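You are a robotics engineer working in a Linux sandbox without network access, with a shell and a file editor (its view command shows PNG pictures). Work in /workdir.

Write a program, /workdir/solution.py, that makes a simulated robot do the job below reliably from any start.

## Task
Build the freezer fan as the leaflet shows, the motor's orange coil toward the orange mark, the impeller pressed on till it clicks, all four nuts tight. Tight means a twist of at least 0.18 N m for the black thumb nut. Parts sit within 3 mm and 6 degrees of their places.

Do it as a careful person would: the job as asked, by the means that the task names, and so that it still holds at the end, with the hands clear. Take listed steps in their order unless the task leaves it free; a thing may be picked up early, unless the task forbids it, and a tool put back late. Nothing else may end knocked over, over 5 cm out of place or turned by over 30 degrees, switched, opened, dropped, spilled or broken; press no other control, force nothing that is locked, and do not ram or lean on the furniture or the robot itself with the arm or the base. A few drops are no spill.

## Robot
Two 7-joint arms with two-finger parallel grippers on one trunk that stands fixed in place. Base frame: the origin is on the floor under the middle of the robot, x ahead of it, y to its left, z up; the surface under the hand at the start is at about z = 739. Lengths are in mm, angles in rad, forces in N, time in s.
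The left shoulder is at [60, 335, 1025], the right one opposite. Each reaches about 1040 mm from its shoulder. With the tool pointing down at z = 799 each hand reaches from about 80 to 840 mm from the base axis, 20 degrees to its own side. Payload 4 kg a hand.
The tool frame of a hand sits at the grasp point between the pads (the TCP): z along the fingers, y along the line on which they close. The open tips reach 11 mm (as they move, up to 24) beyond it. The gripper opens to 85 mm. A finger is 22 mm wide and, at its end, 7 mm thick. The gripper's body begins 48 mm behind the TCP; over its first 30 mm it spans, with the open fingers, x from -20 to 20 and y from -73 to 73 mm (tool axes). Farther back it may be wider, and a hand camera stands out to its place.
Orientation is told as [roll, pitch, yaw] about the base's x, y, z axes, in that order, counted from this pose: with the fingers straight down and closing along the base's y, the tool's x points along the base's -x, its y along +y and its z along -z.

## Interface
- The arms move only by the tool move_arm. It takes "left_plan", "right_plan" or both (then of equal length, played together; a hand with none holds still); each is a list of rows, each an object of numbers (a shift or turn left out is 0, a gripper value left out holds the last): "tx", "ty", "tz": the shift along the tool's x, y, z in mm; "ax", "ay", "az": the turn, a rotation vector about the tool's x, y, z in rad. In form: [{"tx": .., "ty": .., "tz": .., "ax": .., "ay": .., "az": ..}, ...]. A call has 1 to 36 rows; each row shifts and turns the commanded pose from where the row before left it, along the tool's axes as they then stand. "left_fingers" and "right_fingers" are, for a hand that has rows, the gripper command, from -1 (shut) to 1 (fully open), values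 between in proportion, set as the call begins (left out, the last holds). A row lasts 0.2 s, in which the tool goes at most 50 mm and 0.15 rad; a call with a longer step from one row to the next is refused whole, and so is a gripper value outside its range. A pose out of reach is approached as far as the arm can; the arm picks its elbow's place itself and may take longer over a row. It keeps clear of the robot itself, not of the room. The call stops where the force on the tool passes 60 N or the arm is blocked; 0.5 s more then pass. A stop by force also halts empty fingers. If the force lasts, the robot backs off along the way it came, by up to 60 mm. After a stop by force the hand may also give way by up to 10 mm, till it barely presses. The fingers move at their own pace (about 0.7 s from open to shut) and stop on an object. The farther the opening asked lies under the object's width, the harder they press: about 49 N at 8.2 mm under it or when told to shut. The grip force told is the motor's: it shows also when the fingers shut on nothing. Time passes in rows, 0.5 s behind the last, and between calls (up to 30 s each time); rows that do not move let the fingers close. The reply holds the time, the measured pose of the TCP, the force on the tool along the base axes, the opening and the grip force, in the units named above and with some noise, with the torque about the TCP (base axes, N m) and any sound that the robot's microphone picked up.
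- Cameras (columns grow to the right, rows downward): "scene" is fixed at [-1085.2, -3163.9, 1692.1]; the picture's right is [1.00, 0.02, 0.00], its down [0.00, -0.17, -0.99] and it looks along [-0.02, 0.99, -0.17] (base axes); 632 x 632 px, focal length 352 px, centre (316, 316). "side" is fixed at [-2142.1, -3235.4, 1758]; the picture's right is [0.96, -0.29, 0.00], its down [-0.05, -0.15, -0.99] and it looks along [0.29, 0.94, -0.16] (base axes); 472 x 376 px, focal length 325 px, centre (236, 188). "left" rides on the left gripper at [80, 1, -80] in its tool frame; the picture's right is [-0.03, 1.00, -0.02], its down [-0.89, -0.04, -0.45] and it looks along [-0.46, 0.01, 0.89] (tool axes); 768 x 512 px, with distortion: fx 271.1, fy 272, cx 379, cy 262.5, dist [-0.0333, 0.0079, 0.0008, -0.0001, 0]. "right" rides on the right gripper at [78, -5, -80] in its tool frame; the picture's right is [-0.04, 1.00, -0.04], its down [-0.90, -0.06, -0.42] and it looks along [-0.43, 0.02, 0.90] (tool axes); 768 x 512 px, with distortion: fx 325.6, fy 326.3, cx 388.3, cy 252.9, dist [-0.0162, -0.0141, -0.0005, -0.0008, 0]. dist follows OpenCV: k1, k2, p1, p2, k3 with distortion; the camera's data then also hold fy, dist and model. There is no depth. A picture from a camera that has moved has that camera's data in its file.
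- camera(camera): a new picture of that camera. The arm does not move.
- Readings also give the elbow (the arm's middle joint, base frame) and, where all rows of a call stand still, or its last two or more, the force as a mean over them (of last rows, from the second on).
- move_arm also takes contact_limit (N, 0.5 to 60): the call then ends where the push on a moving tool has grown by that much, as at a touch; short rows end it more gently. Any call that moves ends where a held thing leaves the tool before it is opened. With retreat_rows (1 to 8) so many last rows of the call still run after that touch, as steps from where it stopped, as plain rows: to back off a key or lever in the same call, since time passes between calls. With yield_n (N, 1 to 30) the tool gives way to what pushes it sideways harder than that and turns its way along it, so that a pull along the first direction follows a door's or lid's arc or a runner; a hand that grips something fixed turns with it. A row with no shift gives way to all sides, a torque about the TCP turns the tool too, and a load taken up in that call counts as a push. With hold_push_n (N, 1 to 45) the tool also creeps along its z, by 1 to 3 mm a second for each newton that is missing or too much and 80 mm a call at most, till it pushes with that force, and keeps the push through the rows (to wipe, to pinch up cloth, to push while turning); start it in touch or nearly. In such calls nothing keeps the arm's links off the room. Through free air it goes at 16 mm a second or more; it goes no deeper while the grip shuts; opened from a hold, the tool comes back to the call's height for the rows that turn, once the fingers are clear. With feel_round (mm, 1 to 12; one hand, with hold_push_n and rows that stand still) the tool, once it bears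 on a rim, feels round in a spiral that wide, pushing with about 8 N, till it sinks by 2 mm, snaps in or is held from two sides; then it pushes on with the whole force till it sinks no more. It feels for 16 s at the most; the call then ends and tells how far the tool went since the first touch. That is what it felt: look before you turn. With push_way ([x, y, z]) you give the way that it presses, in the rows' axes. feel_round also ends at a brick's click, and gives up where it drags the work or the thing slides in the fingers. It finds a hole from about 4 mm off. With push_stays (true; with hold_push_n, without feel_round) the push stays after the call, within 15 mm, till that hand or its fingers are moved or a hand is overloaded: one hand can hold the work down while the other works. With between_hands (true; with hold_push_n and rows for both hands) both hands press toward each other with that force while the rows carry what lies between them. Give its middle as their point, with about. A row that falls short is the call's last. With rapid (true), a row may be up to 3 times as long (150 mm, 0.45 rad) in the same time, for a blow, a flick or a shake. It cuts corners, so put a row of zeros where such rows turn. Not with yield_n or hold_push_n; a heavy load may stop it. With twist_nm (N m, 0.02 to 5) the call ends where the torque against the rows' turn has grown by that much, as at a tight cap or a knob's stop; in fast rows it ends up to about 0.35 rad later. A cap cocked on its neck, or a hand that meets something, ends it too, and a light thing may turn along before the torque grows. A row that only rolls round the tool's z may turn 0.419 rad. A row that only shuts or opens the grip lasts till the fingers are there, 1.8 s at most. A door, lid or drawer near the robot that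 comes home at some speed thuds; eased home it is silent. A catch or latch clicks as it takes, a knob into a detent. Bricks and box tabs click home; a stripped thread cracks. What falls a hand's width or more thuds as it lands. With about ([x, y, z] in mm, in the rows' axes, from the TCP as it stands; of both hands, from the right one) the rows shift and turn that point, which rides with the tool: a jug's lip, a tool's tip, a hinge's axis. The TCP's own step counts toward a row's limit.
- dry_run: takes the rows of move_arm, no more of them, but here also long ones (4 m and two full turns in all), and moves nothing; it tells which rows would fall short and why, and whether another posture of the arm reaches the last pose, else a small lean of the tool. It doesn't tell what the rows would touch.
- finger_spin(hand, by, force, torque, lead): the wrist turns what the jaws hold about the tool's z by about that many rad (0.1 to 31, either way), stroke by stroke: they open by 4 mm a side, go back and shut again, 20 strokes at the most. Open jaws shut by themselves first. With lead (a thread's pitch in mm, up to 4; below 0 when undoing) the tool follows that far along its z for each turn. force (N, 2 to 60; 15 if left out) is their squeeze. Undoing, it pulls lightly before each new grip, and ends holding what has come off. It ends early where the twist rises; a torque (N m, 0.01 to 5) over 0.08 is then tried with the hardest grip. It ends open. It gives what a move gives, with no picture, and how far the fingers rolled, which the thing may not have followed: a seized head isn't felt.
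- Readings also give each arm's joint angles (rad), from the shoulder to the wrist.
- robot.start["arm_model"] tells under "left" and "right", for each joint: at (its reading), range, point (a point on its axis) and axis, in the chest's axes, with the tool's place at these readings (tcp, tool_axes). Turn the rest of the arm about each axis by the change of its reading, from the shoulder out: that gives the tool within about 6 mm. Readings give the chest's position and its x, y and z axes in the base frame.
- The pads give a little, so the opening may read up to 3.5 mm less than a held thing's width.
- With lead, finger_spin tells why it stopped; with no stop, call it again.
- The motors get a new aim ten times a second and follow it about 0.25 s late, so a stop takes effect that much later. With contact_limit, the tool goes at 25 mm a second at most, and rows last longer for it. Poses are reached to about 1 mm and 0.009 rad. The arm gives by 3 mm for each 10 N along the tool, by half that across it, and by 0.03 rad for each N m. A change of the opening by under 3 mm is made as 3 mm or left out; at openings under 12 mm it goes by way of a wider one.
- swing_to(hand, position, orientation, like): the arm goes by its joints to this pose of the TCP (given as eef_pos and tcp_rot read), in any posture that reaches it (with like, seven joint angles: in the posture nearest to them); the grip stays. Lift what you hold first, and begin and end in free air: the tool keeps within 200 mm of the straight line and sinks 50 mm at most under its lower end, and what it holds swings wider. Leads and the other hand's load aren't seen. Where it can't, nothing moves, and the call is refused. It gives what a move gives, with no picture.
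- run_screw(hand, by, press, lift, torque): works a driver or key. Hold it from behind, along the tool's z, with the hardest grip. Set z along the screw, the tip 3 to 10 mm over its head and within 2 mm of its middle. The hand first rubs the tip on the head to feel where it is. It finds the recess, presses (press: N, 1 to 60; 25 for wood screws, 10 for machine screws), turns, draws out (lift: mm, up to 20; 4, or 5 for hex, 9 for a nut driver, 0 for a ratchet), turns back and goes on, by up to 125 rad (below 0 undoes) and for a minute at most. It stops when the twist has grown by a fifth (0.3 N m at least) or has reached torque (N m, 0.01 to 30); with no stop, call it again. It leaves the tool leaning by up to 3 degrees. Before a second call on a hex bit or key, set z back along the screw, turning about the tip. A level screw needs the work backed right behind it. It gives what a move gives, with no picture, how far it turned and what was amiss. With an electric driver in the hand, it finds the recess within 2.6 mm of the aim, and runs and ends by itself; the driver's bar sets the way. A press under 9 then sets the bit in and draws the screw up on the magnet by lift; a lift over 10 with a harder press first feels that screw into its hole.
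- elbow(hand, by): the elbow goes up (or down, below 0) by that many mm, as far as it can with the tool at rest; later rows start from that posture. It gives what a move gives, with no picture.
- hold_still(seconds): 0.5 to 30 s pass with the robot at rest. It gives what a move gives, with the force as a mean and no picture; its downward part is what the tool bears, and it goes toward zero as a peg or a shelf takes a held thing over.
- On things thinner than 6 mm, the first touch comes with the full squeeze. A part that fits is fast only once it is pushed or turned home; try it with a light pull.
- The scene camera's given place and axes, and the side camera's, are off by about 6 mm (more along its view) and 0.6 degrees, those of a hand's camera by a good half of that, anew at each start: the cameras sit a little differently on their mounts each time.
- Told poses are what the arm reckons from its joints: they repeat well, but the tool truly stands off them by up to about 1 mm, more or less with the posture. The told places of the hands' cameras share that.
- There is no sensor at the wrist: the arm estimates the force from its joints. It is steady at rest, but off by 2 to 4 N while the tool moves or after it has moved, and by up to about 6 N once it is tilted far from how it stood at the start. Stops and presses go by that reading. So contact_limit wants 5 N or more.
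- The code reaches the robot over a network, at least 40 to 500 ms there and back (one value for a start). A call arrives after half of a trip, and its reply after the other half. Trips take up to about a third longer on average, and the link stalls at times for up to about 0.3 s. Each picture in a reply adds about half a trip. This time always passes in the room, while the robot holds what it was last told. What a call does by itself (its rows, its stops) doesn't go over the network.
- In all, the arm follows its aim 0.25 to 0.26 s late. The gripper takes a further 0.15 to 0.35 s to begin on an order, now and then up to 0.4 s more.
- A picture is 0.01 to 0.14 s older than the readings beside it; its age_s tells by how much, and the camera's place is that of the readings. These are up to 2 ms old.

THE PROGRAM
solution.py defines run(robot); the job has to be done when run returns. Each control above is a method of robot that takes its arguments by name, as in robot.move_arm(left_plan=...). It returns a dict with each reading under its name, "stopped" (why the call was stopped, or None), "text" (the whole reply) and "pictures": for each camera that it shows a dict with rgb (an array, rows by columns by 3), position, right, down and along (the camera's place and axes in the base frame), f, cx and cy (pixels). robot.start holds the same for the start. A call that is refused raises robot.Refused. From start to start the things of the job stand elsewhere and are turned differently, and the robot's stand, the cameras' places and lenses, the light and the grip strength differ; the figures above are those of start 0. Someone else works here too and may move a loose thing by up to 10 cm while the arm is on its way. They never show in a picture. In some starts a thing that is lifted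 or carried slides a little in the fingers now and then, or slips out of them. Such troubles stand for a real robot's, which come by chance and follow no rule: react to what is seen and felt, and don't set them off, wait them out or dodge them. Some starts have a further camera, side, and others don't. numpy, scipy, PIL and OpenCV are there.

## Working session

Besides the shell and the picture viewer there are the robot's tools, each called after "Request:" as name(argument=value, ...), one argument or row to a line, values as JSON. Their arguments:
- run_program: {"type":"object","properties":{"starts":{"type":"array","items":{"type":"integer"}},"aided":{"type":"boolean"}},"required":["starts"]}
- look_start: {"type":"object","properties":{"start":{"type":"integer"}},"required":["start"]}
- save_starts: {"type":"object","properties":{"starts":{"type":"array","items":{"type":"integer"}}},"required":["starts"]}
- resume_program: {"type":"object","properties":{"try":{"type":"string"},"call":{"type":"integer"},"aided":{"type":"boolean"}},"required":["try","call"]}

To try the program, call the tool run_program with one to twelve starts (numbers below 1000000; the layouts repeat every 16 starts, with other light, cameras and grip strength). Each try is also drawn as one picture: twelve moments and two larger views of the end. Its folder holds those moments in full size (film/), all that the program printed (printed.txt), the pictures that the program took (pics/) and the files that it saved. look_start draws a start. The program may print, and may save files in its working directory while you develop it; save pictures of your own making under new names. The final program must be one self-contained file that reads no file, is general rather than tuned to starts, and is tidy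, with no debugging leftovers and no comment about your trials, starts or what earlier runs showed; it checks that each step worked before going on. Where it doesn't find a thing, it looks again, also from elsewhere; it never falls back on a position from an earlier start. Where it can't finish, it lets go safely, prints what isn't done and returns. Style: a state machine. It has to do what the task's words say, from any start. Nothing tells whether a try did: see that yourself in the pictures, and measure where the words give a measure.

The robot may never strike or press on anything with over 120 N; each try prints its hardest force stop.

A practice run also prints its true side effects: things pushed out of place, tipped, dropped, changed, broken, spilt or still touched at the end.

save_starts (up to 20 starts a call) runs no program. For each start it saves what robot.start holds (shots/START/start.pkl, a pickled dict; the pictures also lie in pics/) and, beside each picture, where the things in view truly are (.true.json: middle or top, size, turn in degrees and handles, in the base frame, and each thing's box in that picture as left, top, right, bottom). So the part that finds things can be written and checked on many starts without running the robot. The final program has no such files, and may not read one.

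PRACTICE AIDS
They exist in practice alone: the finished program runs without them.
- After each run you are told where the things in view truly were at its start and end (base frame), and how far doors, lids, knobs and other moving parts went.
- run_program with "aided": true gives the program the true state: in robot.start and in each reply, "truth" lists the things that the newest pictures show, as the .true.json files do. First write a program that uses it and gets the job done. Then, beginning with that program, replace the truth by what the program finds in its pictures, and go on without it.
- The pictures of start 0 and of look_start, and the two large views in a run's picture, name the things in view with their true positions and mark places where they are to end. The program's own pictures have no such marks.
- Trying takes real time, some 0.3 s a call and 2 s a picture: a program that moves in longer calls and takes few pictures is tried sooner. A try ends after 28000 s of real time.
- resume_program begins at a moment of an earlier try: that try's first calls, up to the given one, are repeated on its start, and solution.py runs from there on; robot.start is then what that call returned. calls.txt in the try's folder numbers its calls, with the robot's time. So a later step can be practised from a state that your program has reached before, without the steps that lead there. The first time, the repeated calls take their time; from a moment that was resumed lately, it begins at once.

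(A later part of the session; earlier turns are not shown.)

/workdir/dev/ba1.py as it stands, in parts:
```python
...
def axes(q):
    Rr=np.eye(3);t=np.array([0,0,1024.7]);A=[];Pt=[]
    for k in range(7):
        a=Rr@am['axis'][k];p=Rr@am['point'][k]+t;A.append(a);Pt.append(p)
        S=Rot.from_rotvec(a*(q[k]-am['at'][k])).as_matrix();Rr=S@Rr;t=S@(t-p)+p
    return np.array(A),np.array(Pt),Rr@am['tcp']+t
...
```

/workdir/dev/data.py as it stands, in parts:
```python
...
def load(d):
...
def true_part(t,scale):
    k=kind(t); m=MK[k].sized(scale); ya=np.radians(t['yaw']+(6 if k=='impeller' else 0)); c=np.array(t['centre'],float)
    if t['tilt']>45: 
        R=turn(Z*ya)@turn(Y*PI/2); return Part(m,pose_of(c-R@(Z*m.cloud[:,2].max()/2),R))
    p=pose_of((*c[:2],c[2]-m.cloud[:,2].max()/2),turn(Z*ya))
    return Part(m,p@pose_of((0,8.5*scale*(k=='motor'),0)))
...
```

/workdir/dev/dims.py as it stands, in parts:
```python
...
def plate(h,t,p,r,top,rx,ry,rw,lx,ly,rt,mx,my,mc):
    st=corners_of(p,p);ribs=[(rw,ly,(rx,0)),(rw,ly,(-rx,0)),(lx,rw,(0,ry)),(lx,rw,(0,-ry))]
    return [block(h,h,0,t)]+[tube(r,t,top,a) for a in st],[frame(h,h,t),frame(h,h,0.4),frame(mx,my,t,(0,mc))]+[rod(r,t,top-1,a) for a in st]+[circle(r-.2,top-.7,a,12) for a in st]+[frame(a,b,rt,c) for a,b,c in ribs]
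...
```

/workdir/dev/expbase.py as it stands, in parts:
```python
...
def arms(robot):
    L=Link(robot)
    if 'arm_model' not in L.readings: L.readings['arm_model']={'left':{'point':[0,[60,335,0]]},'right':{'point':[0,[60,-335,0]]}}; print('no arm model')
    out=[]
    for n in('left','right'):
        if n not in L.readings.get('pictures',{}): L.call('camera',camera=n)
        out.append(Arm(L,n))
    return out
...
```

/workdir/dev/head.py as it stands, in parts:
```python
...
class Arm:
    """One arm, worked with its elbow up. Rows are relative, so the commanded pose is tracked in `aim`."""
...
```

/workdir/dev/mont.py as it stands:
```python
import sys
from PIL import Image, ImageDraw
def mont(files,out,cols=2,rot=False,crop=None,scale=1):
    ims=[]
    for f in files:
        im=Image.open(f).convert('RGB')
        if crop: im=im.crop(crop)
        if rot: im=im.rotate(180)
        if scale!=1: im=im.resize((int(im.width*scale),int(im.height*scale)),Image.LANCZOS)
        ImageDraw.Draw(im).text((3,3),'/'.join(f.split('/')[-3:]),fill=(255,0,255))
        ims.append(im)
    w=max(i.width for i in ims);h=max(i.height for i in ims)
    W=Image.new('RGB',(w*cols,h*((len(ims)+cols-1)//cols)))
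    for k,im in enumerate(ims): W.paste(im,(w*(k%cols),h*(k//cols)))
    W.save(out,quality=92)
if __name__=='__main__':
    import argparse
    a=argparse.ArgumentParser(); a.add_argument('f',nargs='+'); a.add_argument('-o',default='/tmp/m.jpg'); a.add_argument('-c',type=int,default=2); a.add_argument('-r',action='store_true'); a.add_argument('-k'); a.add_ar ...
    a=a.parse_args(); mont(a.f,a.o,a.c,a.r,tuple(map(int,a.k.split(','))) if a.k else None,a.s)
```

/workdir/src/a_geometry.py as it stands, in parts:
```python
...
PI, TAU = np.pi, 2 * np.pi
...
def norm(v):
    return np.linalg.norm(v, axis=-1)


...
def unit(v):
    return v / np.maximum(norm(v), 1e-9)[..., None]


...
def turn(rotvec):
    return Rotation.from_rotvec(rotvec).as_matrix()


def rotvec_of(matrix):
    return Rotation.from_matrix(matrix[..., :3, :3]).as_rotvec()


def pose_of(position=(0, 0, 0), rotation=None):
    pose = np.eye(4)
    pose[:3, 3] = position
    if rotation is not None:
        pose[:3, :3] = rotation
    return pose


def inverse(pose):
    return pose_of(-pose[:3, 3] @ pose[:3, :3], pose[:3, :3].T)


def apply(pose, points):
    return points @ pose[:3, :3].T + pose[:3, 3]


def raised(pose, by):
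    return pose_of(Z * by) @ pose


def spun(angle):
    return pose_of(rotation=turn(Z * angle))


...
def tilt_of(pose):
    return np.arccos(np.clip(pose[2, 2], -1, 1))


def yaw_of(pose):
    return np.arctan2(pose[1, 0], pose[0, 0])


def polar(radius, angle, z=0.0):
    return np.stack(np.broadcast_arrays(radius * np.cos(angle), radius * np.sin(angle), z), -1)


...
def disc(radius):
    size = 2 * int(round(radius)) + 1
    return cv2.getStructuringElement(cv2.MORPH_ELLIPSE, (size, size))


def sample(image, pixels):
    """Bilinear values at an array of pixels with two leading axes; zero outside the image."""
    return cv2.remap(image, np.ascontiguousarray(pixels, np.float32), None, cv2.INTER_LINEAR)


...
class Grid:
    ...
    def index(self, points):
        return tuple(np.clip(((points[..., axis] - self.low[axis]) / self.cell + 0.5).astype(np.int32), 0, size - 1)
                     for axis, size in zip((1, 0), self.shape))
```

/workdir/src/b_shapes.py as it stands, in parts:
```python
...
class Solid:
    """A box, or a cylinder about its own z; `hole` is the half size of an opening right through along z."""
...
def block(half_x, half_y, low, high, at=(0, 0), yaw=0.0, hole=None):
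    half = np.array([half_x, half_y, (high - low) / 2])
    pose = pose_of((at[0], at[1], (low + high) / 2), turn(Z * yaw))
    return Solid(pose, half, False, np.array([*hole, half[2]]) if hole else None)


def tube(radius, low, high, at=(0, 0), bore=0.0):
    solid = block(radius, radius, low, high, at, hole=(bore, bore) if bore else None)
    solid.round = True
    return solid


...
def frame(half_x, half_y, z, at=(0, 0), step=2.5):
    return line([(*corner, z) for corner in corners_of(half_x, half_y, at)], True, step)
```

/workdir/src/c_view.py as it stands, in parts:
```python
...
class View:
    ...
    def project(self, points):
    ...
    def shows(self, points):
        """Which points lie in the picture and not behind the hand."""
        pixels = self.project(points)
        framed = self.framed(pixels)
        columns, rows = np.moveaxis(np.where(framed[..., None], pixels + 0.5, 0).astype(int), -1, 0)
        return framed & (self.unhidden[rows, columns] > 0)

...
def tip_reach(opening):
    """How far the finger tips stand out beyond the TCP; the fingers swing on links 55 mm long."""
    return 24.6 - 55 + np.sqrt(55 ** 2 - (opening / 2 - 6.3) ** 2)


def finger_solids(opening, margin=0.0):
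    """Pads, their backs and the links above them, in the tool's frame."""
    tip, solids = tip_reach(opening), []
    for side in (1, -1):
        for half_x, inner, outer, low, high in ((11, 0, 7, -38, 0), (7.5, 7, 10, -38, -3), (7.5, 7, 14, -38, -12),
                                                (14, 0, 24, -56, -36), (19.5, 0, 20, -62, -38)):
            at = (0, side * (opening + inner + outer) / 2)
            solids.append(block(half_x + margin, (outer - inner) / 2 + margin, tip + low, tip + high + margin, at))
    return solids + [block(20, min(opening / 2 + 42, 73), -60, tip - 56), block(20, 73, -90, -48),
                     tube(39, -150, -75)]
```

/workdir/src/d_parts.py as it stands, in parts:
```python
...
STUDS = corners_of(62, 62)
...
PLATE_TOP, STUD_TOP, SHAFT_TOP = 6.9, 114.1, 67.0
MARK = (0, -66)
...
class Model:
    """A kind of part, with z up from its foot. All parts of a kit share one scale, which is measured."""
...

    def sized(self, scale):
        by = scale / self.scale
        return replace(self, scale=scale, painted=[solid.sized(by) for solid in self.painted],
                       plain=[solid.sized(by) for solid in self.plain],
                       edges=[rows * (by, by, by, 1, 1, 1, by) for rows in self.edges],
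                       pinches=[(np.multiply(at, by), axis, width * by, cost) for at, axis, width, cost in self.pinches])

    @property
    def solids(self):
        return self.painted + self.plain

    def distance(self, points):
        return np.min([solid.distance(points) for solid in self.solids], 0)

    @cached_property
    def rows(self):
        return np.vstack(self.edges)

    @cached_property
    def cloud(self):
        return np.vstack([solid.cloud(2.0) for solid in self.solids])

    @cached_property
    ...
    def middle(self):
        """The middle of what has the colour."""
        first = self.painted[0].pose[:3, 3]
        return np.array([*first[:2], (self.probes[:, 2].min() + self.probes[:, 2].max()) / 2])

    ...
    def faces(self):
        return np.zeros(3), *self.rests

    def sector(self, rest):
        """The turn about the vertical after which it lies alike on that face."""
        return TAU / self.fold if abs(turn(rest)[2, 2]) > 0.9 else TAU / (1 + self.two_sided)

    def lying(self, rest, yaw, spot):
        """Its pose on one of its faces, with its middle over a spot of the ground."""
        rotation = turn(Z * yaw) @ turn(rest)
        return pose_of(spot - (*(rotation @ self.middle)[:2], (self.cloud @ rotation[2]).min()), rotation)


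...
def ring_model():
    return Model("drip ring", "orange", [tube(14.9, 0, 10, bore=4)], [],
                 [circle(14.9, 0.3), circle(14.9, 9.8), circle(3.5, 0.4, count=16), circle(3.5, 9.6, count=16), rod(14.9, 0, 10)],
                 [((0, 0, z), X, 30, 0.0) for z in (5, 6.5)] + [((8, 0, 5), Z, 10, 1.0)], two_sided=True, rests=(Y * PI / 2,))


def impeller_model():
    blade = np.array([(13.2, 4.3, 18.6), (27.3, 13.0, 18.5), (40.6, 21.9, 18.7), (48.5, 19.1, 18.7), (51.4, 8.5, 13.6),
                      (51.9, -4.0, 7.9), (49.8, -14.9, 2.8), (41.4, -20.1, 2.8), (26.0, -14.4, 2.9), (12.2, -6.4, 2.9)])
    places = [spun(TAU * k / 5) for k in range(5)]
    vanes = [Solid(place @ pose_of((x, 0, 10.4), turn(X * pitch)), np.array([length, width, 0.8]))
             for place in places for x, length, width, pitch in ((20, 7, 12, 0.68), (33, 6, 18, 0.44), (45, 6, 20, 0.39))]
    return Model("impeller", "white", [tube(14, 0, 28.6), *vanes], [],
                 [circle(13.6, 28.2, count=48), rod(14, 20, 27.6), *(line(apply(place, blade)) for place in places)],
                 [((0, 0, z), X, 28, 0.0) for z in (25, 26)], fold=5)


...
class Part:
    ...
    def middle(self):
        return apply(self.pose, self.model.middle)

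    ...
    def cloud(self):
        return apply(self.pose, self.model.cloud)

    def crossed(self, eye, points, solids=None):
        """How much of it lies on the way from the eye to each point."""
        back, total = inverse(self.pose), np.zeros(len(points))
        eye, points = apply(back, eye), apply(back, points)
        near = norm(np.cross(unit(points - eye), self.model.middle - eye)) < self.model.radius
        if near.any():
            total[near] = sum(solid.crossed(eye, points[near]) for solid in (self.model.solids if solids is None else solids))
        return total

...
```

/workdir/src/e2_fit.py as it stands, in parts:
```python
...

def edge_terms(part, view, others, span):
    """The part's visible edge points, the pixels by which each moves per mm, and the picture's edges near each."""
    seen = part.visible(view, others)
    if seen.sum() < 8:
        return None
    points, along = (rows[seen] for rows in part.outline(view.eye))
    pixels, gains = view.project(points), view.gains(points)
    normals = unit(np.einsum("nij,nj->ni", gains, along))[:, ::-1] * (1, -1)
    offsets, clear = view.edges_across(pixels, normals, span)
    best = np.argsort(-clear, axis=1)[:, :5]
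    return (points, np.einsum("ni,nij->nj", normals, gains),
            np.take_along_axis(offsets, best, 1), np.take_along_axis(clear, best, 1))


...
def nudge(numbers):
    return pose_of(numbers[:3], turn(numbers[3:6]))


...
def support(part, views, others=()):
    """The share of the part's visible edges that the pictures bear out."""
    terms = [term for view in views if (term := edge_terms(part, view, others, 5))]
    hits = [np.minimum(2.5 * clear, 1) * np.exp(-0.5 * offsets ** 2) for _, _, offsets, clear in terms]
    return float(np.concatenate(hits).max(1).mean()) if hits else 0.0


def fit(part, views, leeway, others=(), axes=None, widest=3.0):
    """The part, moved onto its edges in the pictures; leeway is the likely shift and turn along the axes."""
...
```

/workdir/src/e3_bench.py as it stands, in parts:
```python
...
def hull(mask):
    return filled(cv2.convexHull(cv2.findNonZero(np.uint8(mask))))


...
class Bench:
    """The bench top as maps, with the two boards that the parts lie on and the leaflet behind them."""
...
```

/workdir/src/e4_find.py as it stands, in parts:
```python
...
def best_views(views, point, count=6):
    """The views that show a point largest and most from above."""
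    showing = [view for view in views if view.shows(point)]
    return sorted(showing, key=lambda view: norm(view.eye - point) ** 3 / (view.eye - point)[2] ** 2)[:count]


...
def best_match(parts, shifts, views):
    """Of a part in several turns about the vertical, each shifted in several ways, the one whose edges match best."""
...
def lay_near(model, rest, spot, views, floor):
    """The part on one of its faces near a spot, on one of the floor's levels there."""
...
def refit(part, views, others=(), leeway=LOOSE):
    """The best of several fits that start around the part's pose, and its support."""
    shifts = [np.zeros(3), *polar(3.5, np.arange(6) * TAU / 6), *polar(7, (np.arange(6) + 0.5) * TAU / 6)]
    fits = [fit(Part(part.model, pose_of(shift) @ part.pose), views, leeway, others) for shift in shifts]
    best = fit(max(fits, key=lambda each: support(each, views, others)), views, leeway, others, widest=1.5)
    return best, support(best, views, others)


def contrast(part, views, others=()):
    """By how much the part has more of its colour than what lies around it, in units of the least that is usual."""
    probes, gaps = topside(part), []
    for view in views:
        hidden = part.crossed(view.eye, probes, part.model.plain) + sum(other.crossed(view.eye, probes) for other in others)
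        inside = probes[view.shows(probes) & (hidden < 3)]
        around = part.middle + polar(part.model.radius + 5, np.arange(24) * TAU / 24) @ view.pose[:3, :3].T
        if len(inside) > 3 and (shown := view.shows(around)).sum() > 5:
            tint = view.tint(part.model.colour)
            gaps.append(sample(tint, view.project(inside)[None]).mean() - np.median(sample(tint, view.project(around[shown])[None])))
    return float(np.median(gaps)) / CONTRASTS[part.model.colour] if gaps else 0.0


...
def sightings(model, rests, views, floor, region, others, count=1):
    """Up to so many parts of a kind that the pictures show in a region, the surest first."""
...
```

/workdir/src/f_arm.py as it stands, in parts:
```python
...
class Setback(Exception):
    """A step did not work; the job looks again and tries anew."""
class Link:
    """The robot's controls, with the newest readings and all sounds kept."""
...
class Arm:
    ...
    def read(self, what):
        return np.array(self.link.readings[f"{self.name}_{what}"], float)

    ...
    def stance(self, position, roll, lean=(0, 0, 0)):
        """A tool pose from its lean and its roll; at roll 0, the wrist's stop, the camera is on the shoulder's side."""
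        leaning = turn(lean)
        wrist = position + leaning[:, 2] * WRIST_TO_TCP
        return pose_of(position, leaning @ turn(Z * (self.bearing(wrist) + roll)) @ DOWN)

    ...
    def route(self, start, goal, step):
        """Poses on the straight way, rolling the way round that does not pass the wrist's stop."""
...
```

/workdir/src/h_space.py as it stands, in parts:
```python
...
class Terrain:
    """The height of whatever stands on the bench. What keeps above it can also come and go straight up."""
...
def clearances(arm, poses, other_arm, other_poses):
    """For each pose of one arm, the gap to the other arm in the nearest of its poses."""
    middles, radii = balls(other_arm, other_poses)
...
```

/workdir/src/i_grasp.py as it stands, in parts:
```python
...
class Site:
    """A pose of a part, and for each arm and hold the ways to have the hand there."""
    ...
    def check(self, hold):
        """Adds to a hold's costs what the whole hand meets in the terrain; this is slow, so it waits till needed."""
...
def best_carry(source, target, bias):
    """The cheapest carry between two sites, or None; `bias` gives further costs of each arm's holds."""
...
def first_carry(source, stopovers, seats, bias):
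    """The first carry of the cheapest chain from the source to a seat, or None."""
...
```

```bash
cd /workdir && cat dev/exp1.py dev/exp3.py dev/exp4.py; ls runs; ls runs/010_start0 runs/011_start12 | head -40; python dev/mont.py start0/pics/000_left.png start0/pics/000_right.png -o /tmp/m.jpg -r
```

```text
def run(robot):
    l,r=arms(robot); home(l,r)
    pl=lambda:park(l); pr=lambda:park(r)
    go(r,TP(624.6,-153.8,790,-139.5),opening=66); r.move(TP(624.6,-153.8,766.6,-139.5),step=8); r.fingers(48)
    r.move(TP(570,-135,766.6,-110),TP(480,-115,766.6,-105),step=8); r.fingers(66); P=r.pose; cx,cy=P[:2,3]; yw=np.degrees(yaw_of(P[:3,:3]@DOWN)); pr(); cy+=.7
    print('PLATE',cx,cy,yw); top=745.7
    studs=apply(pose_of((cx,cy,0),turn(Z*np.radians(yw))),np.c_[corners_of(60,60),np.zeros(4)])
    print('CUSHION'); u=polar(21.4,np.radians(-99.6+90)); h=pick(l,501.2+u[0],59.3+u[1],-99.6,5,5.5); u=polar(21.4,np.radians(yw+90)); p=TP(cx+u[0],cy+u[1],top+h,yw); go(l,raised(p,10)); settle(l,raised(p,10)); tr(l,'plate'); down(l,raised(p,-3)); print('seat',l.pose[2,3]-p[2,3]); l.fingers(16); l.move(raised(p,50)); tr(l,'cushion')
    print('MOTOR'); h=pick(l,508.9,156,-67.2-90,48,14); p=TP(cx,cy,top+4+h,yw-90); go(l,raised(p,16)); settle(l,raised(p,16)); l.look(); down(l,raised(p,-5)); print('seat',l.pose[2,3]-p[2,3]); l.fingers(58); l.move(raised(p,70)); tr(l,'fan motor'); pl()
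    print('RING'); h=pick(r,689.5,-402.3,-50,29,2,4,name='ring'); p=TP(cx,cy,top+41+h,yw); go(r,raised(p,35)); settle(r,raised(p,35)); r.look(); down(r,raised(p,-5)); print('seat',r.pose[2,3]-p[2,3]); r.play([r.aim]*6,hold_push_n=12); print('seat',r.pose[2,3]-p[2,3]); r.fingers(40); r.move(raised(p,50)); tr(r,'ring')
    print('IMP'); h=pick(r,494.3,-359,-105,27,19.5,name='impel'); p=TP(cx,cy,top+51+h,yw); go(r,raised(p,26),910); settle(r,raised(p,26)); r.look(); down(r,raised(p,-5)); print('seat',r.pose[2,3]-p[2,3]);tr(r,'impel')
    for f in(10,20,30,40): r.play([r.aim]*5,hold_push_n=f); print('seat',r.pose[2,3]-p[2,3]); tr(r,'impel')
    r.fingers(40); r.move(raised(p,40)); tr(r,'impel'); pr()
    for (x,y,ya),s in zip(((564,235,180),(580,130.7,-90),(746,209,180),(581,163,180)),studs):
        print('SPACER'); h=pick(l,x,y,ya,19,36,5); p=TP(*s[:2],top+h,ya); go(l,raised(p,110),935); settle(l,raised(p,110)); l.look(); down(l,raised(p,90));  down(l,raised(p,-3),step=5); print('seat',l.pose[2,3]-p[2,3]); l.fingers(30); l.move(raised(p,85)); l.look()
    tr(l,'spacer')
    print('SHROUD'); u=polar(56,np.radians(-175.6-90)); h=pick(l,700.9+u[0],55.3+u[1],-175.6,4,21,name='shroud'); u=polar(56,np.radians(yw-180)); p=TP(cx+u[0],cy+u[1],top+48.2+h,yw-90)
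    go(l,raised(p,63),925); settle(l,raised(p,63)); tr(l,'shroud'); down(l,raised(p,-3)); print('seat',l.pose[2,3]-p[2,3]); l.look(); l.fingers(16); l.move(raised(p,85)); tr(l,'shroud'); pl()
    print('GUARD'); h=pick(r,675.7,-545.8,-168.9+90,22,6,name='fan guard'); p=TP(cx,cy,top+83.9+h,yw); go(r,raised(p,26)); settle(r,raised(p,26)); r.look(); down(r,raised(p,-3)); print('seat',r.pose[2,3]-p[2,3]); r.fingers(32); r.move(raised(p,60)); tr(r,'fan guard')
    print('NUT'); h=pick(r,484.5,-443.6,-105,26,4.5); p=TP(*studs[0][:2],850.4+h,-105); go(r,raised(p,6)); settle(r,raised(p,6)); r.look(); down(r,raised(p,-18),step=1); print('seat',r.pose[2,3]-p[2,3]); tr(r,'nut')
    for i in range(2): r.control('finger_spin',by=12,lead=1.5,torque=.25); print('seat',r.pose[2,3]-p[2,3]); tr(r,'nut')
def roll(a,by,step=.41,opening=None,pre=0,**k):
    n=int(np.ceil(abs(by)/step)); p=a.aim
    return a.play([p]*pre+[p@spun(by*(i+1)/n) for i in range(n)],opening,**k)
def run(robot):
    l,r=arms(robot)
    rep=r.control('finger_spin',by=20,lead=1.0,torque=.3); print(rep['text']); print({k:v for k,v in rep.items() if not k.startswith(('left','right','text','truth','pictures'))}); tr(r,'nut'); tr(r,'plate')
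    print('roll',r.roll_and_lean(r.pose))
    r.fingers(10); print(r.read('moment')); roll(r,.3,.02,twist_nm=.3); print(r.read('moment')); r.play([r.aim]*3); tr(r,'nut'); tr(r,'plate'); r.fingers(36); r.move(raised(r.aim,40))
    print('NUT2'); h=pick(r,652,-361,-105,26,4.5); t=tr(r,'plate'); p=r.stance(np.array([555,-73.5,850.4+h]),5.8); go(r,raised(p,6)); settle(r,raised(p,6)); r.look(); down(r,raised(p,-18),step=2); print('seat',r.pose[2,3]-p[2,3]); tr(r,'nut')
    base=r.aim.copy()
    for i in range(8):
        rep=roll(r,5.3,twist_nm=.15); print(r.read('moment'),r.read('joint angles'))
        tr(r,'nut'); 
        if rep['stopped']: 
            r.play([r.aim]*3); tr(r,'plate')
            if i>3: break
        roll(r,r.roll_and_lean(r.aim)[0]-5.8,opening=35,pre=3); base=raised(base,-.85); r.play([base]*4,22)
    r.fingers(10); print(r.read('moment')); roll(r,.3,.02,twist_nm=.3); print(r.read('moment')); r.play([r.aim]*3); tr(r,'nut'); tr(r,'plate'); r.fingers(36); r.move(raised(r.aim,40)); tr(r,'')
def roll(a,by,n=2,post=3,**k):
    p=a.aim; return a.play([p@spun(by*min(1,(i+1)/n)) for i in range(n+post)],**k)
def st(a):
    a.look(); print('    ',[(t['name'][-5:],t['centre'],t.get('yaw')) for t in a.link.readings['truth'] if t['name'].endswith(('plate','nut')) and t['centre'][2]>780])
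def run(robot):
    l,r=arms(robot)
    p=TP(446.7,-37.7,862,-90); go(l,raised(p,30),opening=20); l.move(p,step=8); l.fingers(0)
    r.fingers(10)
    for i in range(12):
        roll(r,.1); print('   ',r.read('moment'),r.read('mean force'),l.read('ft_force'))
        if i%2: st(r)
    r.fingers(36); st(r)
002_start0
003_start0
005_start0
006_start0
007_start0
008_start0
009_start0
010_start0
011_start12
011_start13
011_start15
011_start2
011_start3
011_start4
011_start5
011_start8
012_start0
013_start0
runs/010_start0:
calls.txt
film
film.png
pics
printed.txt
solution.py

runs/011_start12:
calls.txt
film
film.png
meta.pkl
pics
printed.txt
solution.py
```

View /tmp/m.jpg

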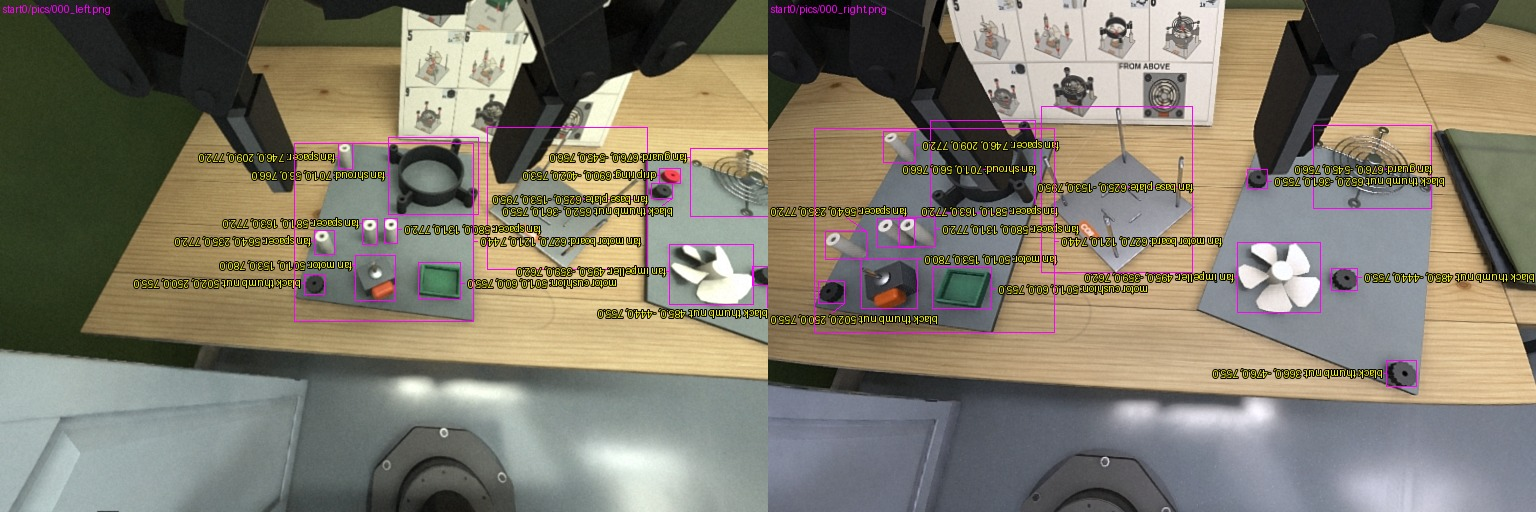

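```bash
cd /workdir && python - <<'EOF'
import re
p='src/c_view.py'; s=open(p).read()
old=s[s.index("def finger_solids"):]
new='''def finger_solids(opening, margin=0.0):
    """Pads, their backs, the links above them and the gripper's body, in the tool's frame."""
    tip, pad, solids = tip_reach(opening), opening / 2, []
    for half_x, inner, outer, low, high in ((11, pad, pad + 7, -38, 0), (7.5, pad + 7, pad + 10, -38, -3),
                                            (7.5, pad + 7, pad + 14, -38, -12), (14, pad, pad + 24, -56, -36),
                                            (19.5, pad, pad + 20, -62, -38), (20, 10.5, min(pad + 42, 73), -80, -56)):
        solids += [block(half_x + margin, (outer - inner) / 2 + margin, tip + low, tip + high + margin,
                         (0, side * (inner + outer) / 2)) for side in (1, -1)]
    return solids + [block(20, 73, -90, -48), tube(39, -150, -75)]


'''
open(p,'w').write(s.replace(old,new))

p='src/e2_fit.py'; s=open(p).read()
old=s[s.index("LOOSE ="):s.index("def edge_terms")]
new='''# Leeways: by how much a pose may be off, as shifts along and turns about three axes.
LOOSE = (6, 6, 6, 0.1, 0.1, 0.15)
RESTING = (6, 6, 1.5, 0.05, 0.05, 0.15)
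SLID = (3, 3, 0.3, 0.002, 0.002, 0.03)
HELD = (0.6, 1, 0.4, 0.005, 0.015, 0.02)
SLIPPED = (5, 1, 5, 0.01, 0.2, 0.05)


'''
open(p,'w').write(s.replace(old,new))

p='src/e4_find.py'; s=open(p).read()
s=s.replace('''def contrast(part''','''def in_hand(load, view, others):
    """The load, in the tool's frame, as the picture shows it between the pads: it may have slid or swung there."""
    pinch = view.tool @ pose_of(Z * (tip_reach(view.opening) - 5))

    def tried(x, z, swung, leeway):
        start = pinch @ nudge((x, 0, z, 0, swung, 0)) @ inverse(pinch) @ view.tool @ load.pose
        part = fit(Part(load.model, start), [view], leeway, others, pinch)
        return support(part, [view], others) + 0.08 * (leeway is HELD), part

    slips = itertools.product((-4, 0, 4), (0, 4, 8), (-0.15, 0, 0.15))
    _, best = max(tried(0, 0, 0, HELD), *(tried(*slip, SLIPPED) for slip in slips), key=lambda pair: pair[0])
    return Part(load.model, inverse(view.tool) @ best.pose)


def contrast(part''')
open(p,'w').write(s)

p='src/d_parts.py'; s=open(p).read()
s=s.replace('''    def crossed(self, eye, points, solids=None):''','''    @property
    def upright(self):
        return tilt_of(self.pose) < 0.3 or self.model.two_sided and tilt_of(self.pose) > PI - 0.3

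    def moved(self, change):
        return Part(self.model, change @ self.pose)

    def crossed(self, eye, points, solids=None):''')
s+='''def joined(parts):
    """One model of several parts that move as one."""
    solids = [replace(solid, pose=part.pose @ solid.pose) for part in parts for solid in part.model.solids]
    edges = [np.c_[apply(part.pose, rows[:, :3]), rows[:, 3:6] @ part.pose[:3, :3].T, rows[:, 6]]
             for part in parts for rows in part.model.edges]
    return Model("fan", "grey", solids[:1], solids[1:], edges, [])


'''
open(p,'w').write(s)
EOF
cat > src/j_scene.py <<'EOF'
# ------------------------------------------------------------------------------------------- scene

# A step names a seat in the plate's frame; `entry` is how far over the seat the part first meets what guides it.
Step = namedtuple("Step", "kind at height entry")

CUSHION = Step("cushion", (0, 0), PLATE_TOP, 3.5)
MOTOR = Step("motor", (0, 0), 10.9, 10.0)
RING = Step("drip ring", (0, 0), 48.6, 29.3)
IMPELLER = Step("impeller", (0, 0), 60.9, 17.0)
SPACERS = [Step("spacer", tuple(at), PLATE_TOP, 107.2) for at in STUDS.tolist()]
SHROUD = Step("shroud", (0, 0), 56.9, 57.2)
GUARD = Step("guard", (0, 0), 93.7, 20.4)
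NUTS = [Step("nut", tuple(at), 102.0, 12.1) for at in STUDS.tolist()]
STEPS = [CUSHION, MOTOR, RING, IMPELLER, *SPACERS, SHROUD, GUARD, *NUTS]
KIT = (shroud_model, guard_model, impeller_model, motor_model, cushion_model, ring_model, nut_model, spacer_model)

SEEN = 0.42  # the support from which a part counts as being there


def footprint(parts):
    mask = np.zeros(MAP.shape, np.uint8)
    for part in parts:
        mask[MAP.index(part.cloud)] = 1
    return cv2.dilate(mask, disc(2)) > 0


def room_in(mask):
    """For each cell, how far it is to the edge of the mask."""
    return MAP.cell * ndimage.distance_transform_edt(mask)


def marked_side(plate, views):
    """The plate, turned so that its orange mark lies where the model has it."""
    spots = np.array([(MARK[0] + x, MARK[1] + y, PLATE_TOP) for x in range(-18, 19, 3) for y in (-6, -3, 0, 3, 6)])
    poses, tints, oranges = plate.pose @ plate.model.turns, [view.tint("orange") for view in views], []
    for pose in poses:
        points = apply(pose, spots * plate.model.scale)
        oranges.append(np.concatenate([sample(tint, view.project(points)[None])[0, view.shows(points)]
                                       for view, tint in zip(views, tints)]).mean())
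    second, best = np.argsort(oranges)[-2:]
    if not oranges[best] > oranges[second] + 0.1:
        raise Setback("the orange mark was not seen")
    return Part(plate.model, poses[best])


class Scene:
    """What is known of the bench: the plate with the parts fitted so far, and the loose parts."""

    def __init__(self, bench, plate):
        self.bench, self.plate = bench, plate
        self.models = {model.name: model for model in (make().sized(plate.model.scale) for make in KIT)}
        self.fitted = {}  # for each step done, its part in the plate's frame
        self.fan = plate.model  # the plate and those parts as one model
        self.loose = []
        self.mistaken = []  # sightings that a closer look did not bear out

    @property
    def due(self):
        """The steps of which one comes next."""
        left = [step for step in STEPS if step not in self.fitted]
        return [step for step in left if step.kind == left[0].kind]

    def missing(self, kind):
        return (sum(step.kind == kind and step not in self.fitted for step in STEPS)
                - sum(part.model.name == kind for part in self.loose))

    def placed(self, step):
        return self.fitted[step].moved(self.plate.pose)

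    def others(self, but=None):
        """All parts but one, which is given as itself or by its step."""
        fitted = [self.placed(step) for step in self.fitted if step is not but]
        return [part for part in (self.plate, *fitted, *self.loose) if part is not but]

    def seat(self, step):
        """The part as it should sit; the ring and the impeller go where the motor's shaft really is."""
        spot = np.multiply((*step.at, step.height), self.plate.model.scale)
        if step in (RING, IMPELLER):
            spot[:2] = apply(self.fitted[MOTOR].pose, Z * SHAFT_TOP)[:2]
        return Part(self.models[step.kind], self.plate.pose @ pose_of(spot))

    def record(self, step, part):
        self.fitted[step] = part.moved(inverse(self.plate.pose))
        self.fan = joined([Part(self.plate.model, pose_of()), *self.fitted.values()])

    def terrain(self, but=None, lowered=0.0):
        floor = cv2.dilate(self.bench.floor, disc(1)) - lowered
        return Terrain(floor, [self.bench.leaflet_cloud, *(part.cloud for part in self.others(but))])

    def overhead(self):
        """A terrain for travel: any loose part may stand anywhere, and the fan counts as a block."""
        tallest = max([self.models[step.kind].cloud[:, 2].max() for step in STEPS if step not in self.fitted], default=0)
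        roof = apply(self.plate.pose, block(80, 80, STUD_TOP, STUD_TOP + 3).sized(self.plate.model.scale).cloud(4.0))
        return Terrain(np.full(MAP.shape, self.bench.level + BOARD + max(tallest, 30)), [self.bench.leaflet_cloud, roof])

    def floor(self):
        """A map of the levels that a loose part can lie on, the fan's own tops among them."""
        tops = self.bench.floor
        for part in (self.plate, *(self.placed(step) for step in (MOTOR, GUARD) if step in self.fitted)):
            np.maximum.at(tops, MAP.index(part.cloud), np.float32(part.cloud[:, 2]))
        return cv2.morphologyEx(cv2.morphologyEx(tops, cv2.MORPH_CLOSE, disc(3)), cv2.MORPH_OPEN, disc(5))

    def track(self, views, hiding=()):
        """Brings the fan's place up to date, and tells whether the pictures show it there."""
        start = pose_of((*self.plate.pose[:2, 3], self.bench.level), turn(Z * yaw_of(self.plate.pose)))
        others = [*self.loose, *hiding]
        fan = fit(Part(self.fan, start), views, SLID, others)
        score = support(fan, views, others)
        if score < SEEN + 0.1:
            fan, score = refit(Part(self.fan, start), views, others, SLID)
        if score > SEEN - 0.05:
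            self.plate = Part(self.plate.model, fan.pose)
        return score > SEEN - 0.05

    def trace(self, views):
        """Finds the fan again after it has been moved some way."""
        across = np.arange(-120, 121, 3.0)
        shifts = list(itertools.product(across, across, [0]))
        guesses = [fit(best_match([Part(self.fan, self.plate.pose @ spun(yaw))], shifts, views), views, SLID)
                   for yaw in np.linspace(-0.76, 0.76, 39)]
        self.plate = Part(self.plate.model, max(guesses, key=lambda guess: support(guess, views)).pose)
        return self.track(views)

    def identify(self, part, views):
        """What close views show of a part near where it was thought to be, on whichever face; or None."""
        others, floor = self.others(part), self.floor()
        spot = np.array([*part.middle[:2], floor[MAP.index(part.middle)]])
        guesses = [part, *(lay_near(part.model, rest, spot, views, floor) for rest in part.model.faces)]
        best, score = max((refit(guess, views, others) for guess in guesses), key=lambda pair: pair[1])
        return best if score > SEEN else None

    def seated(self, step, views):
        """The part that the views show on a step's seat, or None."""
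        seat, others = self.seat(step), self.others(step)
        part, score = refit(seat, views, others, RESTING)
        off = inverse(seat.pose) @ part.pose
        turned = tilt_of(off) if seat.model.fold > 4 else norm(rotvec_of(off))
        return part if score > SEEN and norm(off[:3, 3]) < 2.7 and turned < 0.09 else None

    def take_stock(self, views, region):
        """Forgets the loose parts that are gone from a region, and looks there for all that are missing."""
        self.loose = [part for part in self.loose if not region[MAP.index(part.middle)] or self.still_there(part, views)]
        floor = self.floor()
        for kind, model in self.models.items():
            if count := self.missing(kind):
                taken = footprint([*self.loose, *(part for part in self.mistaken if part.model is model)])
                self.loose += sightings(model, model.faces, views, floor, region & ~taken, self.others(), count)
        self.loose.sort(key=lambda part: part.upright)

    def still_there(self, part, views):
        near, others = best_views(views, part.middle), self.others(part)
        return not near or support(fit(part, near, RESTING, others), near, others) > SEEN - 0.1

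    def free_spots(self, part, count=3):
        """Level spots with room around them, where a part can be set down and either hand can take it up again."""
        cells, floor = MAP.points(0), self.bench.floor
        clear = hull(self.bench.boards) & self.bench.top & ~footprint(self.others(part))
        spare = room_in(clear & self.bench.boards) + room_in(clear & ~self.bench.boards) - part.model.radius
        cost = np.where(spare > 3, norm(cells[..., :2] - (480, 0)) / 100 - np.minimum(spare, 45) / 10, np.inf)
        spots = []
        while len(spots) < count and np.isfinite(cost.min()):
            best = np.unravel_index(cost.argmin(), MAP.shape)
            spots.append(cells[best] + Z * floor[best])
            cost[norm(cells - cells[best]) < 110] = np.inf
        return spots


EOF
grep -n "finger" runs/010_start0/printed.txt | grep -v move_a | cut -c1-500; grep -n -i "finger_spin\|fingers rolled\|twist" runs/012_start0/printed.txt | cut -c1-400 | head; cut -c1-330 runs/013_start0/printed.txt | head -60
```

```text
1:#3 499.1 r finger {'by': 20, 'lead': 1.0, 'torque': 0.3} [521.6, -189.8, 865.2] [0.014, 0.007, 1.747] F [0.8, -0.3, -0.7] Mz 0.02 w 37.7 0.1 fingers rolled: 7.784 | strokes: 5 | stopped: the twist at the wrist rose to the torque asked for (109.4s)
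23:fingers rolled: 7.784
26:{'stopped': 'the twist at the wrist rose to the torque asked for', 'time_s': 499.1, 'chest position': [0.0, 0.1, 1024.7], 'chest axes': [[1.0, 0.0, 0.0], [0.0, 1.0, 0.0], [0.0, 0.0, 1.0]], 'fingers rolled': 7.784, 'strokes': 5}
#3 516.4 l move_a {'plan': 16, 'fingers': -0.53} [446.9, -38.2, 892.0] [0.002, -0.002, -1.569] F [-0.1, -0.3, 0.9] Mz 0.2 w 20.0 0.1  (2.5s)
#4 518.2 l move_a {'plan': 5} [446.7, -37.2, 861.7] [0.002, -0.002, -1.569] F [-0.9, -0.1, 0.2] Mz 0.22 w 20.0 0.1  (1.0s)
#5 520.7 l move_a {'plan': 5, 'fingers': -1.0} [446.8, -37.2, 861.9] [0.002, -0.002, -1.569] F [-0.4, -0.3, 0.6] Mz 0.27 w 5.2 47.3  (5.8s)
#6 522.9 r move_a {'plan': 5, 'fingers': -0.76} [521.2, -189.8, 865.1] [0.014, 0.009, 1.613] F [-0.8, -1.0, -1.1] Mz -0.12 w 24.8 48.8  (8.9s)
#7 524.8 r move_a {'plan': 5} [520.8, -190.0, 865.3] [0.016, 0.009, 1.524] F [-4.0, -1.1, -1.0] Mz 0.14 w 24.8 48.8  (8.5s)
    [ 0.05 -0.58  0.14] [-3.22 -1.11  0.06] [0.3 0.  0.3]
#8 526.6 r move_a {'plan': 5} [520.9, -190.1, 865.2] [0.019, 0.01, 1.428] F [-2.8, -0.4, -1.3] Mz 0.4 w 24.8 48.5  (8.3s)
    [0.08 0.24 0.4 ] [-3.64 -0.72 -0.91] [ 0.9 -0.2  0. ]
     [('plate', [484.0, -114.0, 795.0], -110.0), ('b nut', [521.0, -190.0, 840.0], -82.0)]
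#10 529.0 r move_a {'plan': 5} [520.7, -190.2, 865.2] [0.014, 0.016, 1.326] F [-0.3, -1.2, -0.8] Mz 0.17 w 24.8 48.8  (8.8s)
    [0.16 0.13 0.17] [-1.49 -1.48 -0.22] [ 1.1 -0.3  0.5]
#11 530.8 r move_a {'plan': 5} [520.7, -190.2, 865.1] [0.016, 0.016, 1.229] F [-3.9, -0.8, -0.7] Mz 0.29 w 24.8 48.7  (8.0s)
    [-0.13 -0.47  0.29] [-3.58 -0.95 -0.19] [ 1.4 -0.4  0.3]
     [('plate', [484.0, -114.0, 795.0], -110.0), ('b nut', [520.0, -191.0, 840.0], -92.0)]
#13 533.2 r move_a {'plan': 5} [520.8, -190.2, 865.0] [0.012, 0.012, 1.131] F [-3.2, -1.2, -1.1] Mz 0.31 w 25.2 49.1  (8.9s)
    [-0.08 -0.3   0.31] [-3.04 -1.36 -0.5 ] [ 1.6 -0.5  0.3]
#14 535.0 r move_a {'plan': 5} [521.0, -189.9, 865.0] [0.01, 0.016, 1.028] F [-2.4, 0.7, 0.5] Mz 0.55 w 25.2 48.4  (7.6s)
    [0.07 0.18 0.55] [-3.28  0.9  -0.94] [1.4 0.  0.2]
     [('plate', [484.0, -114.0, 795.0], -110.0), ('b nut', [520.0, -191.0, 840.0], -100.0)]
#16 537.4 r move_a {'plan': 5} [521.0, -189.6, 864.9] [0.009, 0.019, 0.928] F [-3.9, -1.2, 1.2] Mz 0.46 w 25.5 48.6  (7.9s)
    [ 0.2  -0.16  0.46] [-2.43 -1.26 -0.1 ] [ 2.  -0.2  0. ]
#17 539.2 r move_a {'plan': 5} [521.0, -189.7, 864.8] [0.011, 0.016, 0.827] F [-0.7, 2.3, -1.0] Mz 0.18 w 25.5 48.8  (6.8s)
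    [-0.14 -0.32  0.18] [-0.91  1.66 -0.75] [ 1.9 -0.5  0.3]
     [('plate', [484.0, -114.0, 795.0], -110.0), ('b nut', [520.0, -191.0, 840.0], -102.0)]
#19 541.6 r move_a {'plan': 5} [521.0, -189.9, 864.8] [0.009, 0.017, 0.723] F [-2.1, 0.6, -0.5] Mz 0.21 w 25.2 48.8  (7.6s)
    [0.22 0.41 0.21] [-2.22  1.02 -0.63] [ 1.8 -0.7  0. ]
#20 543.5 r move_a {'plan': 5} [521.8, -189.8, 864.5] [0.005, 0.019, 0.625] F [-1.9, 0.3, 0.1] Mz 0.12 w 24.8 49.1  (7.4s)
    [0.47 0.27 0.12] [-1.96  0.29 -0.47] [ 1.5 -0.9  0.1]
     [('plate', [484.0, -114.0, 795.0], -110.0), ('b nut', [520.0, -191.0, 840.0], -102.0)]
#22 545.8 r move_a {'plan': 5} [521.6, -189.9, 864.4] [-0.002, 0.016, 0.527] F [-0.9, -1.1, -0.8] Mz 0.39 w 24.8 48.3  (9.0s)
    [0.41 0.13 0.39] [-0.88 -0.68 -0.77] [ 1.4 -0.4  0. ]
#23 547.7 r move_a {'plan': 5} [520.7, -190.4, 864.6] [0.0, 0.023, 0.433] F [-2.8, -2.4, 0.0] Mz 0.46 w 25.2 48.3  (7.5s)
    [0.53 0.11 0.46] [-2.82 -2.21  0.35] [1.7 0.1 0.7]
     [('plate', [483.0, -114.0, 795.0], -111.0), ('b nut', [517.0, -192.0, 840.0], -104.0)]
#25 550.5 r move_a {'plan': 5, 'fingers': -0.15} [521.5, -190.4, 864.8] [-0.002, 0.014, 0.417] F [-0.7, -1.3, -0.1] Mz 0.03 w 35.9 0.0  (8.3s)
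     [('plate', [483.0, -114.0, 795.0], -111.0), ('b nut', [517.0, -192.0, 840.0], -104.0)]
```

```bash
cd /workdir && ls src && cat > src/k_plans.py <<'EOF'
# ------------------------------------------------------------------------------------------- plans

UPRIGHT_REACH = 695.0  # so far from its shoulder a hand can stand straight over a nut
NUT_TRAVEL = 5.0  # so far a nut runs down its thread


def plan_carry(scene, part, arms, bias):
    """The next carry of a part: to its seat if it is due, by way of a free spot if need be; else out of the way."""
    model = part.model
    sunk = float(np.clip(scene.bench.floor[MAP.index(part.middle)] - part.cloud[:, 2].min(), -2, 2))
    source, terrain = Site(part, scene.terrain(part, sunk), arms), scene.terrain(part)
    any_yaw = np.array([spun(TAU * k / ROUND) for k in range(ROUND)])
    seats = [Site(scene.seat(step), terrain, arms, STUD_TOP + 20 - step.height, 2.0, any_yaw if step is IMPELLER else None)
             for step in scene.due if step.kind == model.name]
    direct = first_carry(source, [], seats, bias) if seats else None
    if direct and direct.cost < 2 * CARRY_COST:
        return direct
    stopovers = [Site(Part(model, model.lying(rest, yaw, spot)), terrain, arms)
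                 for spot in scene.free_spots(part) for rest in model.faces[:1 if part.upright else None]
                 for yaw in np.arange(0, model.sector(rest), PI / 3)]
    if seats:
        return first_carry(source, stopovers, seats, bias)
    aside = first_carry(source, [], stopovers, bias) if stopovers else None
    return aside and replace(aside, to_seat=False)


def overreach(studs, arms):
    """By how much the farthest of the four studs lies beyond the upright reach of the arm that is nearer to it."""
    return np.min([norm(studs[..., :2] - arm.shoulder[:2]) for arm in arms], 0).max(-1) - UPRIGHT_REACH


def studs_of(plate):
    return apply(plate.pose, np.c_[STUDS, np.zeros(4)] * plate.model.scale)


def plan_slide(scene, arms, bias):
    """The short pull by a stud that brings all the studs within reach, clear of the boards and the parts."""
    plate = scene.plate
    room = room_in(scene.bench.top & ~scene.bench.boards & ~footprint(scene.loose))
    rim, best = frame(79, 79, 0, step=12)[:, :3] * plate.model.scale, (np.inf, None)
    shifts = np.array(list(itertools.product(np.arange(-200, 1, 8.0), np.arange(-120, 121, 8.0), [0])))
    for yaw in np.linspace(-0.5, 0.5, 11):
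        gaps = np.array([room[MAP.index(apply(plate.pose @ spun(share * yaw), rim) + share * shifts[:, None])].min(1)
                         for share in np.linspace(0.1, 1, 10)])
        beyond = overreach(studs_of(Part(plate.model, plate.pose @ spun(yaw))) + shifts[:, None], arms)
        costs = (norm(shifts) + 150 * abs(yaw) + 12 * np.maximum(beyond + 15, 0)
                 + 3 * (np.maximum(12 - gaps, 0) ** 2).mean(0) + 300 * (gaps == 0).sum(0))
        if costs.min() < best[0]:
            best = costs.min(), pose_of(shifts[costs.argmin()]) @ plate.pose @ spun(yaw)
    terrain = scene.terrain(plate)
    carries = [best_carry(*(Site(Part(plate.model, pose), terrain, arms, 60, turns=like[None]) for pose in (plate.pose, best[1])), bias)
               for like in plate.model.turns]
    return min(filter(None, carries), key=lambda carry: carry.cost, default=None)


def over_nut(arm, nut, roll=PI):
    """The upright pose with the pads around a nut's wheel."""
    return arm.stance(nut.pose[:3, 3] + Z * (4.5 + tip_reach(nut.model.pinches[0][2])), roll)


def plan_steadying(scene, step, spinner, holder):
    """A pose in which the holder pinches another nut and is clear of the spinner; its cost comes first."""
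    nut, terrain = scene.placed(step), scene.terrain()
    above = raised(over_nut(spinner, nut), 45)
    swept = np.array([*spinner.route(spinner.home, above, 45),
                      *(over_nut(spinner, nut, roll) for roll in np.linspace(0, TAU, 16, endpoint=False))])
    options = [(np.inf, None)]
    for other in NUTS:
        if other is not step:
            site = Site(scene.placed(other), scene.terrain(other), [holder], 40, 0.3)
            holds = np.flatnonzero((site.holds.costs < 0.2) & np.isfinite(site.least[holder]))
            for hold in holds:
                site.check(hold)
            hold, base = np.nonzero(np.isfinite(site.costs[holder][holds]))
            if len(hold):
                tools = site.bases[base] @ site.holds.tools[holds[hold]]
                gaps = clearances(holder, tools, spinner, swept)
                costs = (site.costs[holder][holds[hold], base] + site.holds.costs[holds[hold]]
                         + np.where(gaps > 5, np.maximum(40 - gaps, 0) / 15, np.inf) - norm(site.part.middle - nut.middle) / 100)
                options.append((costs.min(), tools[costs.argmin()]))
    return min(options, key=lambda option: option[0])


EOF
cat > dev/synth.py <<'EOF'
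# offline world from the saved truth of a start: checks the planners
exec(open('/workdir/dev/data.py').read())
sys.path.insert(0,'/workdir'); os.chdir('/workdir'); import truth
class FakeRobot:
    Refused=Exception
    def __init__(s,i): s.start=pickle.load(open(f'/workdir/shots/{i}/start.pkl','rb'))
def all_truth(i):
    return truth.load(i)
def world(i):
    L=Link(FakeRobot(i)); arms=[Arm(L,n) for n in('left','right')]; T=all_truth(i)
    pl=[t for t in T if kind(t)=='base plate'][0]; sc=pl['size'][2]/114.1; plate=true_part(pl,sc)
    b=Bench.__new__(Bench); b.level=plate.pose[2,3]; cells=MAP.points(0); b.top=(cells[...,0]>300)&(cells[...,0]<950); b.front=330; b.boards=np.zeros(MAP.shape,bool)
    for t in T:
        if t['name'].endswith('board') and 'size' in t and t['size'][2]<20: b.boards|=block(t['size'][0]/2,t['size'][1]/2,-1,1,t['centre'],np.radians(t['yaw'])).distance(cells)<0
    lf=[t for t in T if 'leaflet' in t['name']][0]; ya=np.radians(lf['yaw']); ax=polar(1.,ya); bk=polar(1.,ya+PI/2); bk*=np.sign(bk[0]); up=bk*lf['size'][1]+Z*lf['size'][2]
    b.leaflet=Solid(pose_of(lf['centre'],np.c_[ax,unit(up),np.cross(ax,unit(up))]),np.array([lf['size'][0]/2+10,norm(up)/2,2]))
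    S=Scene(b,plate); S.loose=[Part(S.models[kind(t)],true_part(t,sc).pose) for t in T if kind(t) and kind(t)!='base plate' and 'size' in t]
    arms[0].room=(b.front+20,max(440,cells[b.boards][:,1].max()+80))
    return S,arms,T
EOF
cat > /tmp/t.py <<'EOF'
exec(open('/workdir/dev/synth.py').read())
for i in range(16):
    T=all_truth(i); print(i,[(t['name'][-12:],t['centre'],t.get('size'),t.get('yaw')) for t in T if 'board' in t['name'] and t['centre'][0]>300 or 'leaflet' in t['name'] or kind(t)=='base plate'],len([t for t in T if kind(t)]))
EOF
python /tmp/t.py
```

```text
a_geometry.py
b_shapes.py
c_view.py
d_parts.py
e1_stereo.py
e2_fit.py
e3_bench.py
e4_find.py
f_arm.py
h_space.py
i_grasp.py
j_scene.py
0 [('n base plate', [625.0, -153.0, 795.0], [155.0, 155.0, 110.0], -139.0), (' motor board', [627.0, 121.0, 744.0], [270.0, 332.0, 8.0], -100.0)] 15
1 [('n base plate', [643.0, -44.0, 786.0], [155.0, 155.0, 110.0], -117.0), (' guard board', [580.0, -329.0, 736.0], [296.0, 297.0, 9.0], -93.0)] 15
2 [('n base plate', [687.0, 88.0, 788.0], [153.0, 153.0, 109.0], 8.0), (' motor board', [578.0, 370.0, 738.0], [269.0, 302.0, 9.0], -85.0)] 15
3 [('n base plate', [655.0, -25.0, 785.0], [151.0, 151.0, 107.0], -172.0), (' motor board', [570.0, 246.0, 736.0], [298.0, 298.0, 9.0], -90.0)] 15
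4 [('n base plate', [676.0, -96.0, 802.0], [150.0, 150.0, 107.0], -100.0)] 15
5 [('n base plate', [577.0, 32.0, 784.0], [148.0, 148.0, 106.0], 81.0), (' motor board', [514.0, 328.0, 735.0], [267.0, 306.0, 9.0], -96.0)] 15
6 [('n base plate', [736.0, 11.0, 799.0], [148.0, 148.0, 105.0], 61.0)] 15
7 [('n base plate', [620.0, 31.0, 796.0], [159.0, 159.0, 113.0], -92.0), (' motor board', [574.0, 315.0, 744.0], [294.0, 324.0, 9.0], -95.0)] 15
8 [('d first door', [315.0, 558.0, 945.0], None, None), ('n base plate', [722.0, -82.0, 785.0], [151.0, 151.0, 108.0], -53.0)] 15
9 [('n base plate', [689.0, -88.0, 785.0], [151.0, 151.0, 108.0], 86.0)] 15
10 [('n base plate', [685.0, 69.0, 788.0], [148.0, 148.0, 106.0], -164.0), (' motor board', [607.0, 320.0, 740.0], [260.0, 312.0, 8.0], -94.0)] 15
11 [('n base plate', [729.0, 92.0, 790.0], [152.0, 152.0, 108.0], -1.0), (' motor board', [630.0, 372.0, 741.0], [265.0, 307.0, 10.0], -88.0)] 14
12 [('n base plate', [564.0, -30.0, 787.0], [157.0, 157.0, 112.0], -107.0), (' guard board', [516.0, -280.0, 735.0], [296.0, 303.0, 8.0], -105.0)] 15
13 [('n base plate', [528.0, 39.0, 800.0], [159.0, 159.0, 114.0], 0.0), (' motor board', [489.0, 336.0, 748.0], [302.0, 334.0, 9.0], -91.0)] 15
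14 [('n base plate', [707.0, -83.0, 795.0], [156.0, 156.0, 111.0], -130.0), (' motor board', [611.0, 222.0, 744.0], [276.0, 299.0, 8.0], -93.0)] 15
15 [('n base plate', [584.0, 9.0, 797.0], [157.0, 157.0, 112.0], 134.0), (' motor board', [494.0, 311.0, 745.0], [271.0, 322.0, 10.0], -91.0)] 15
```

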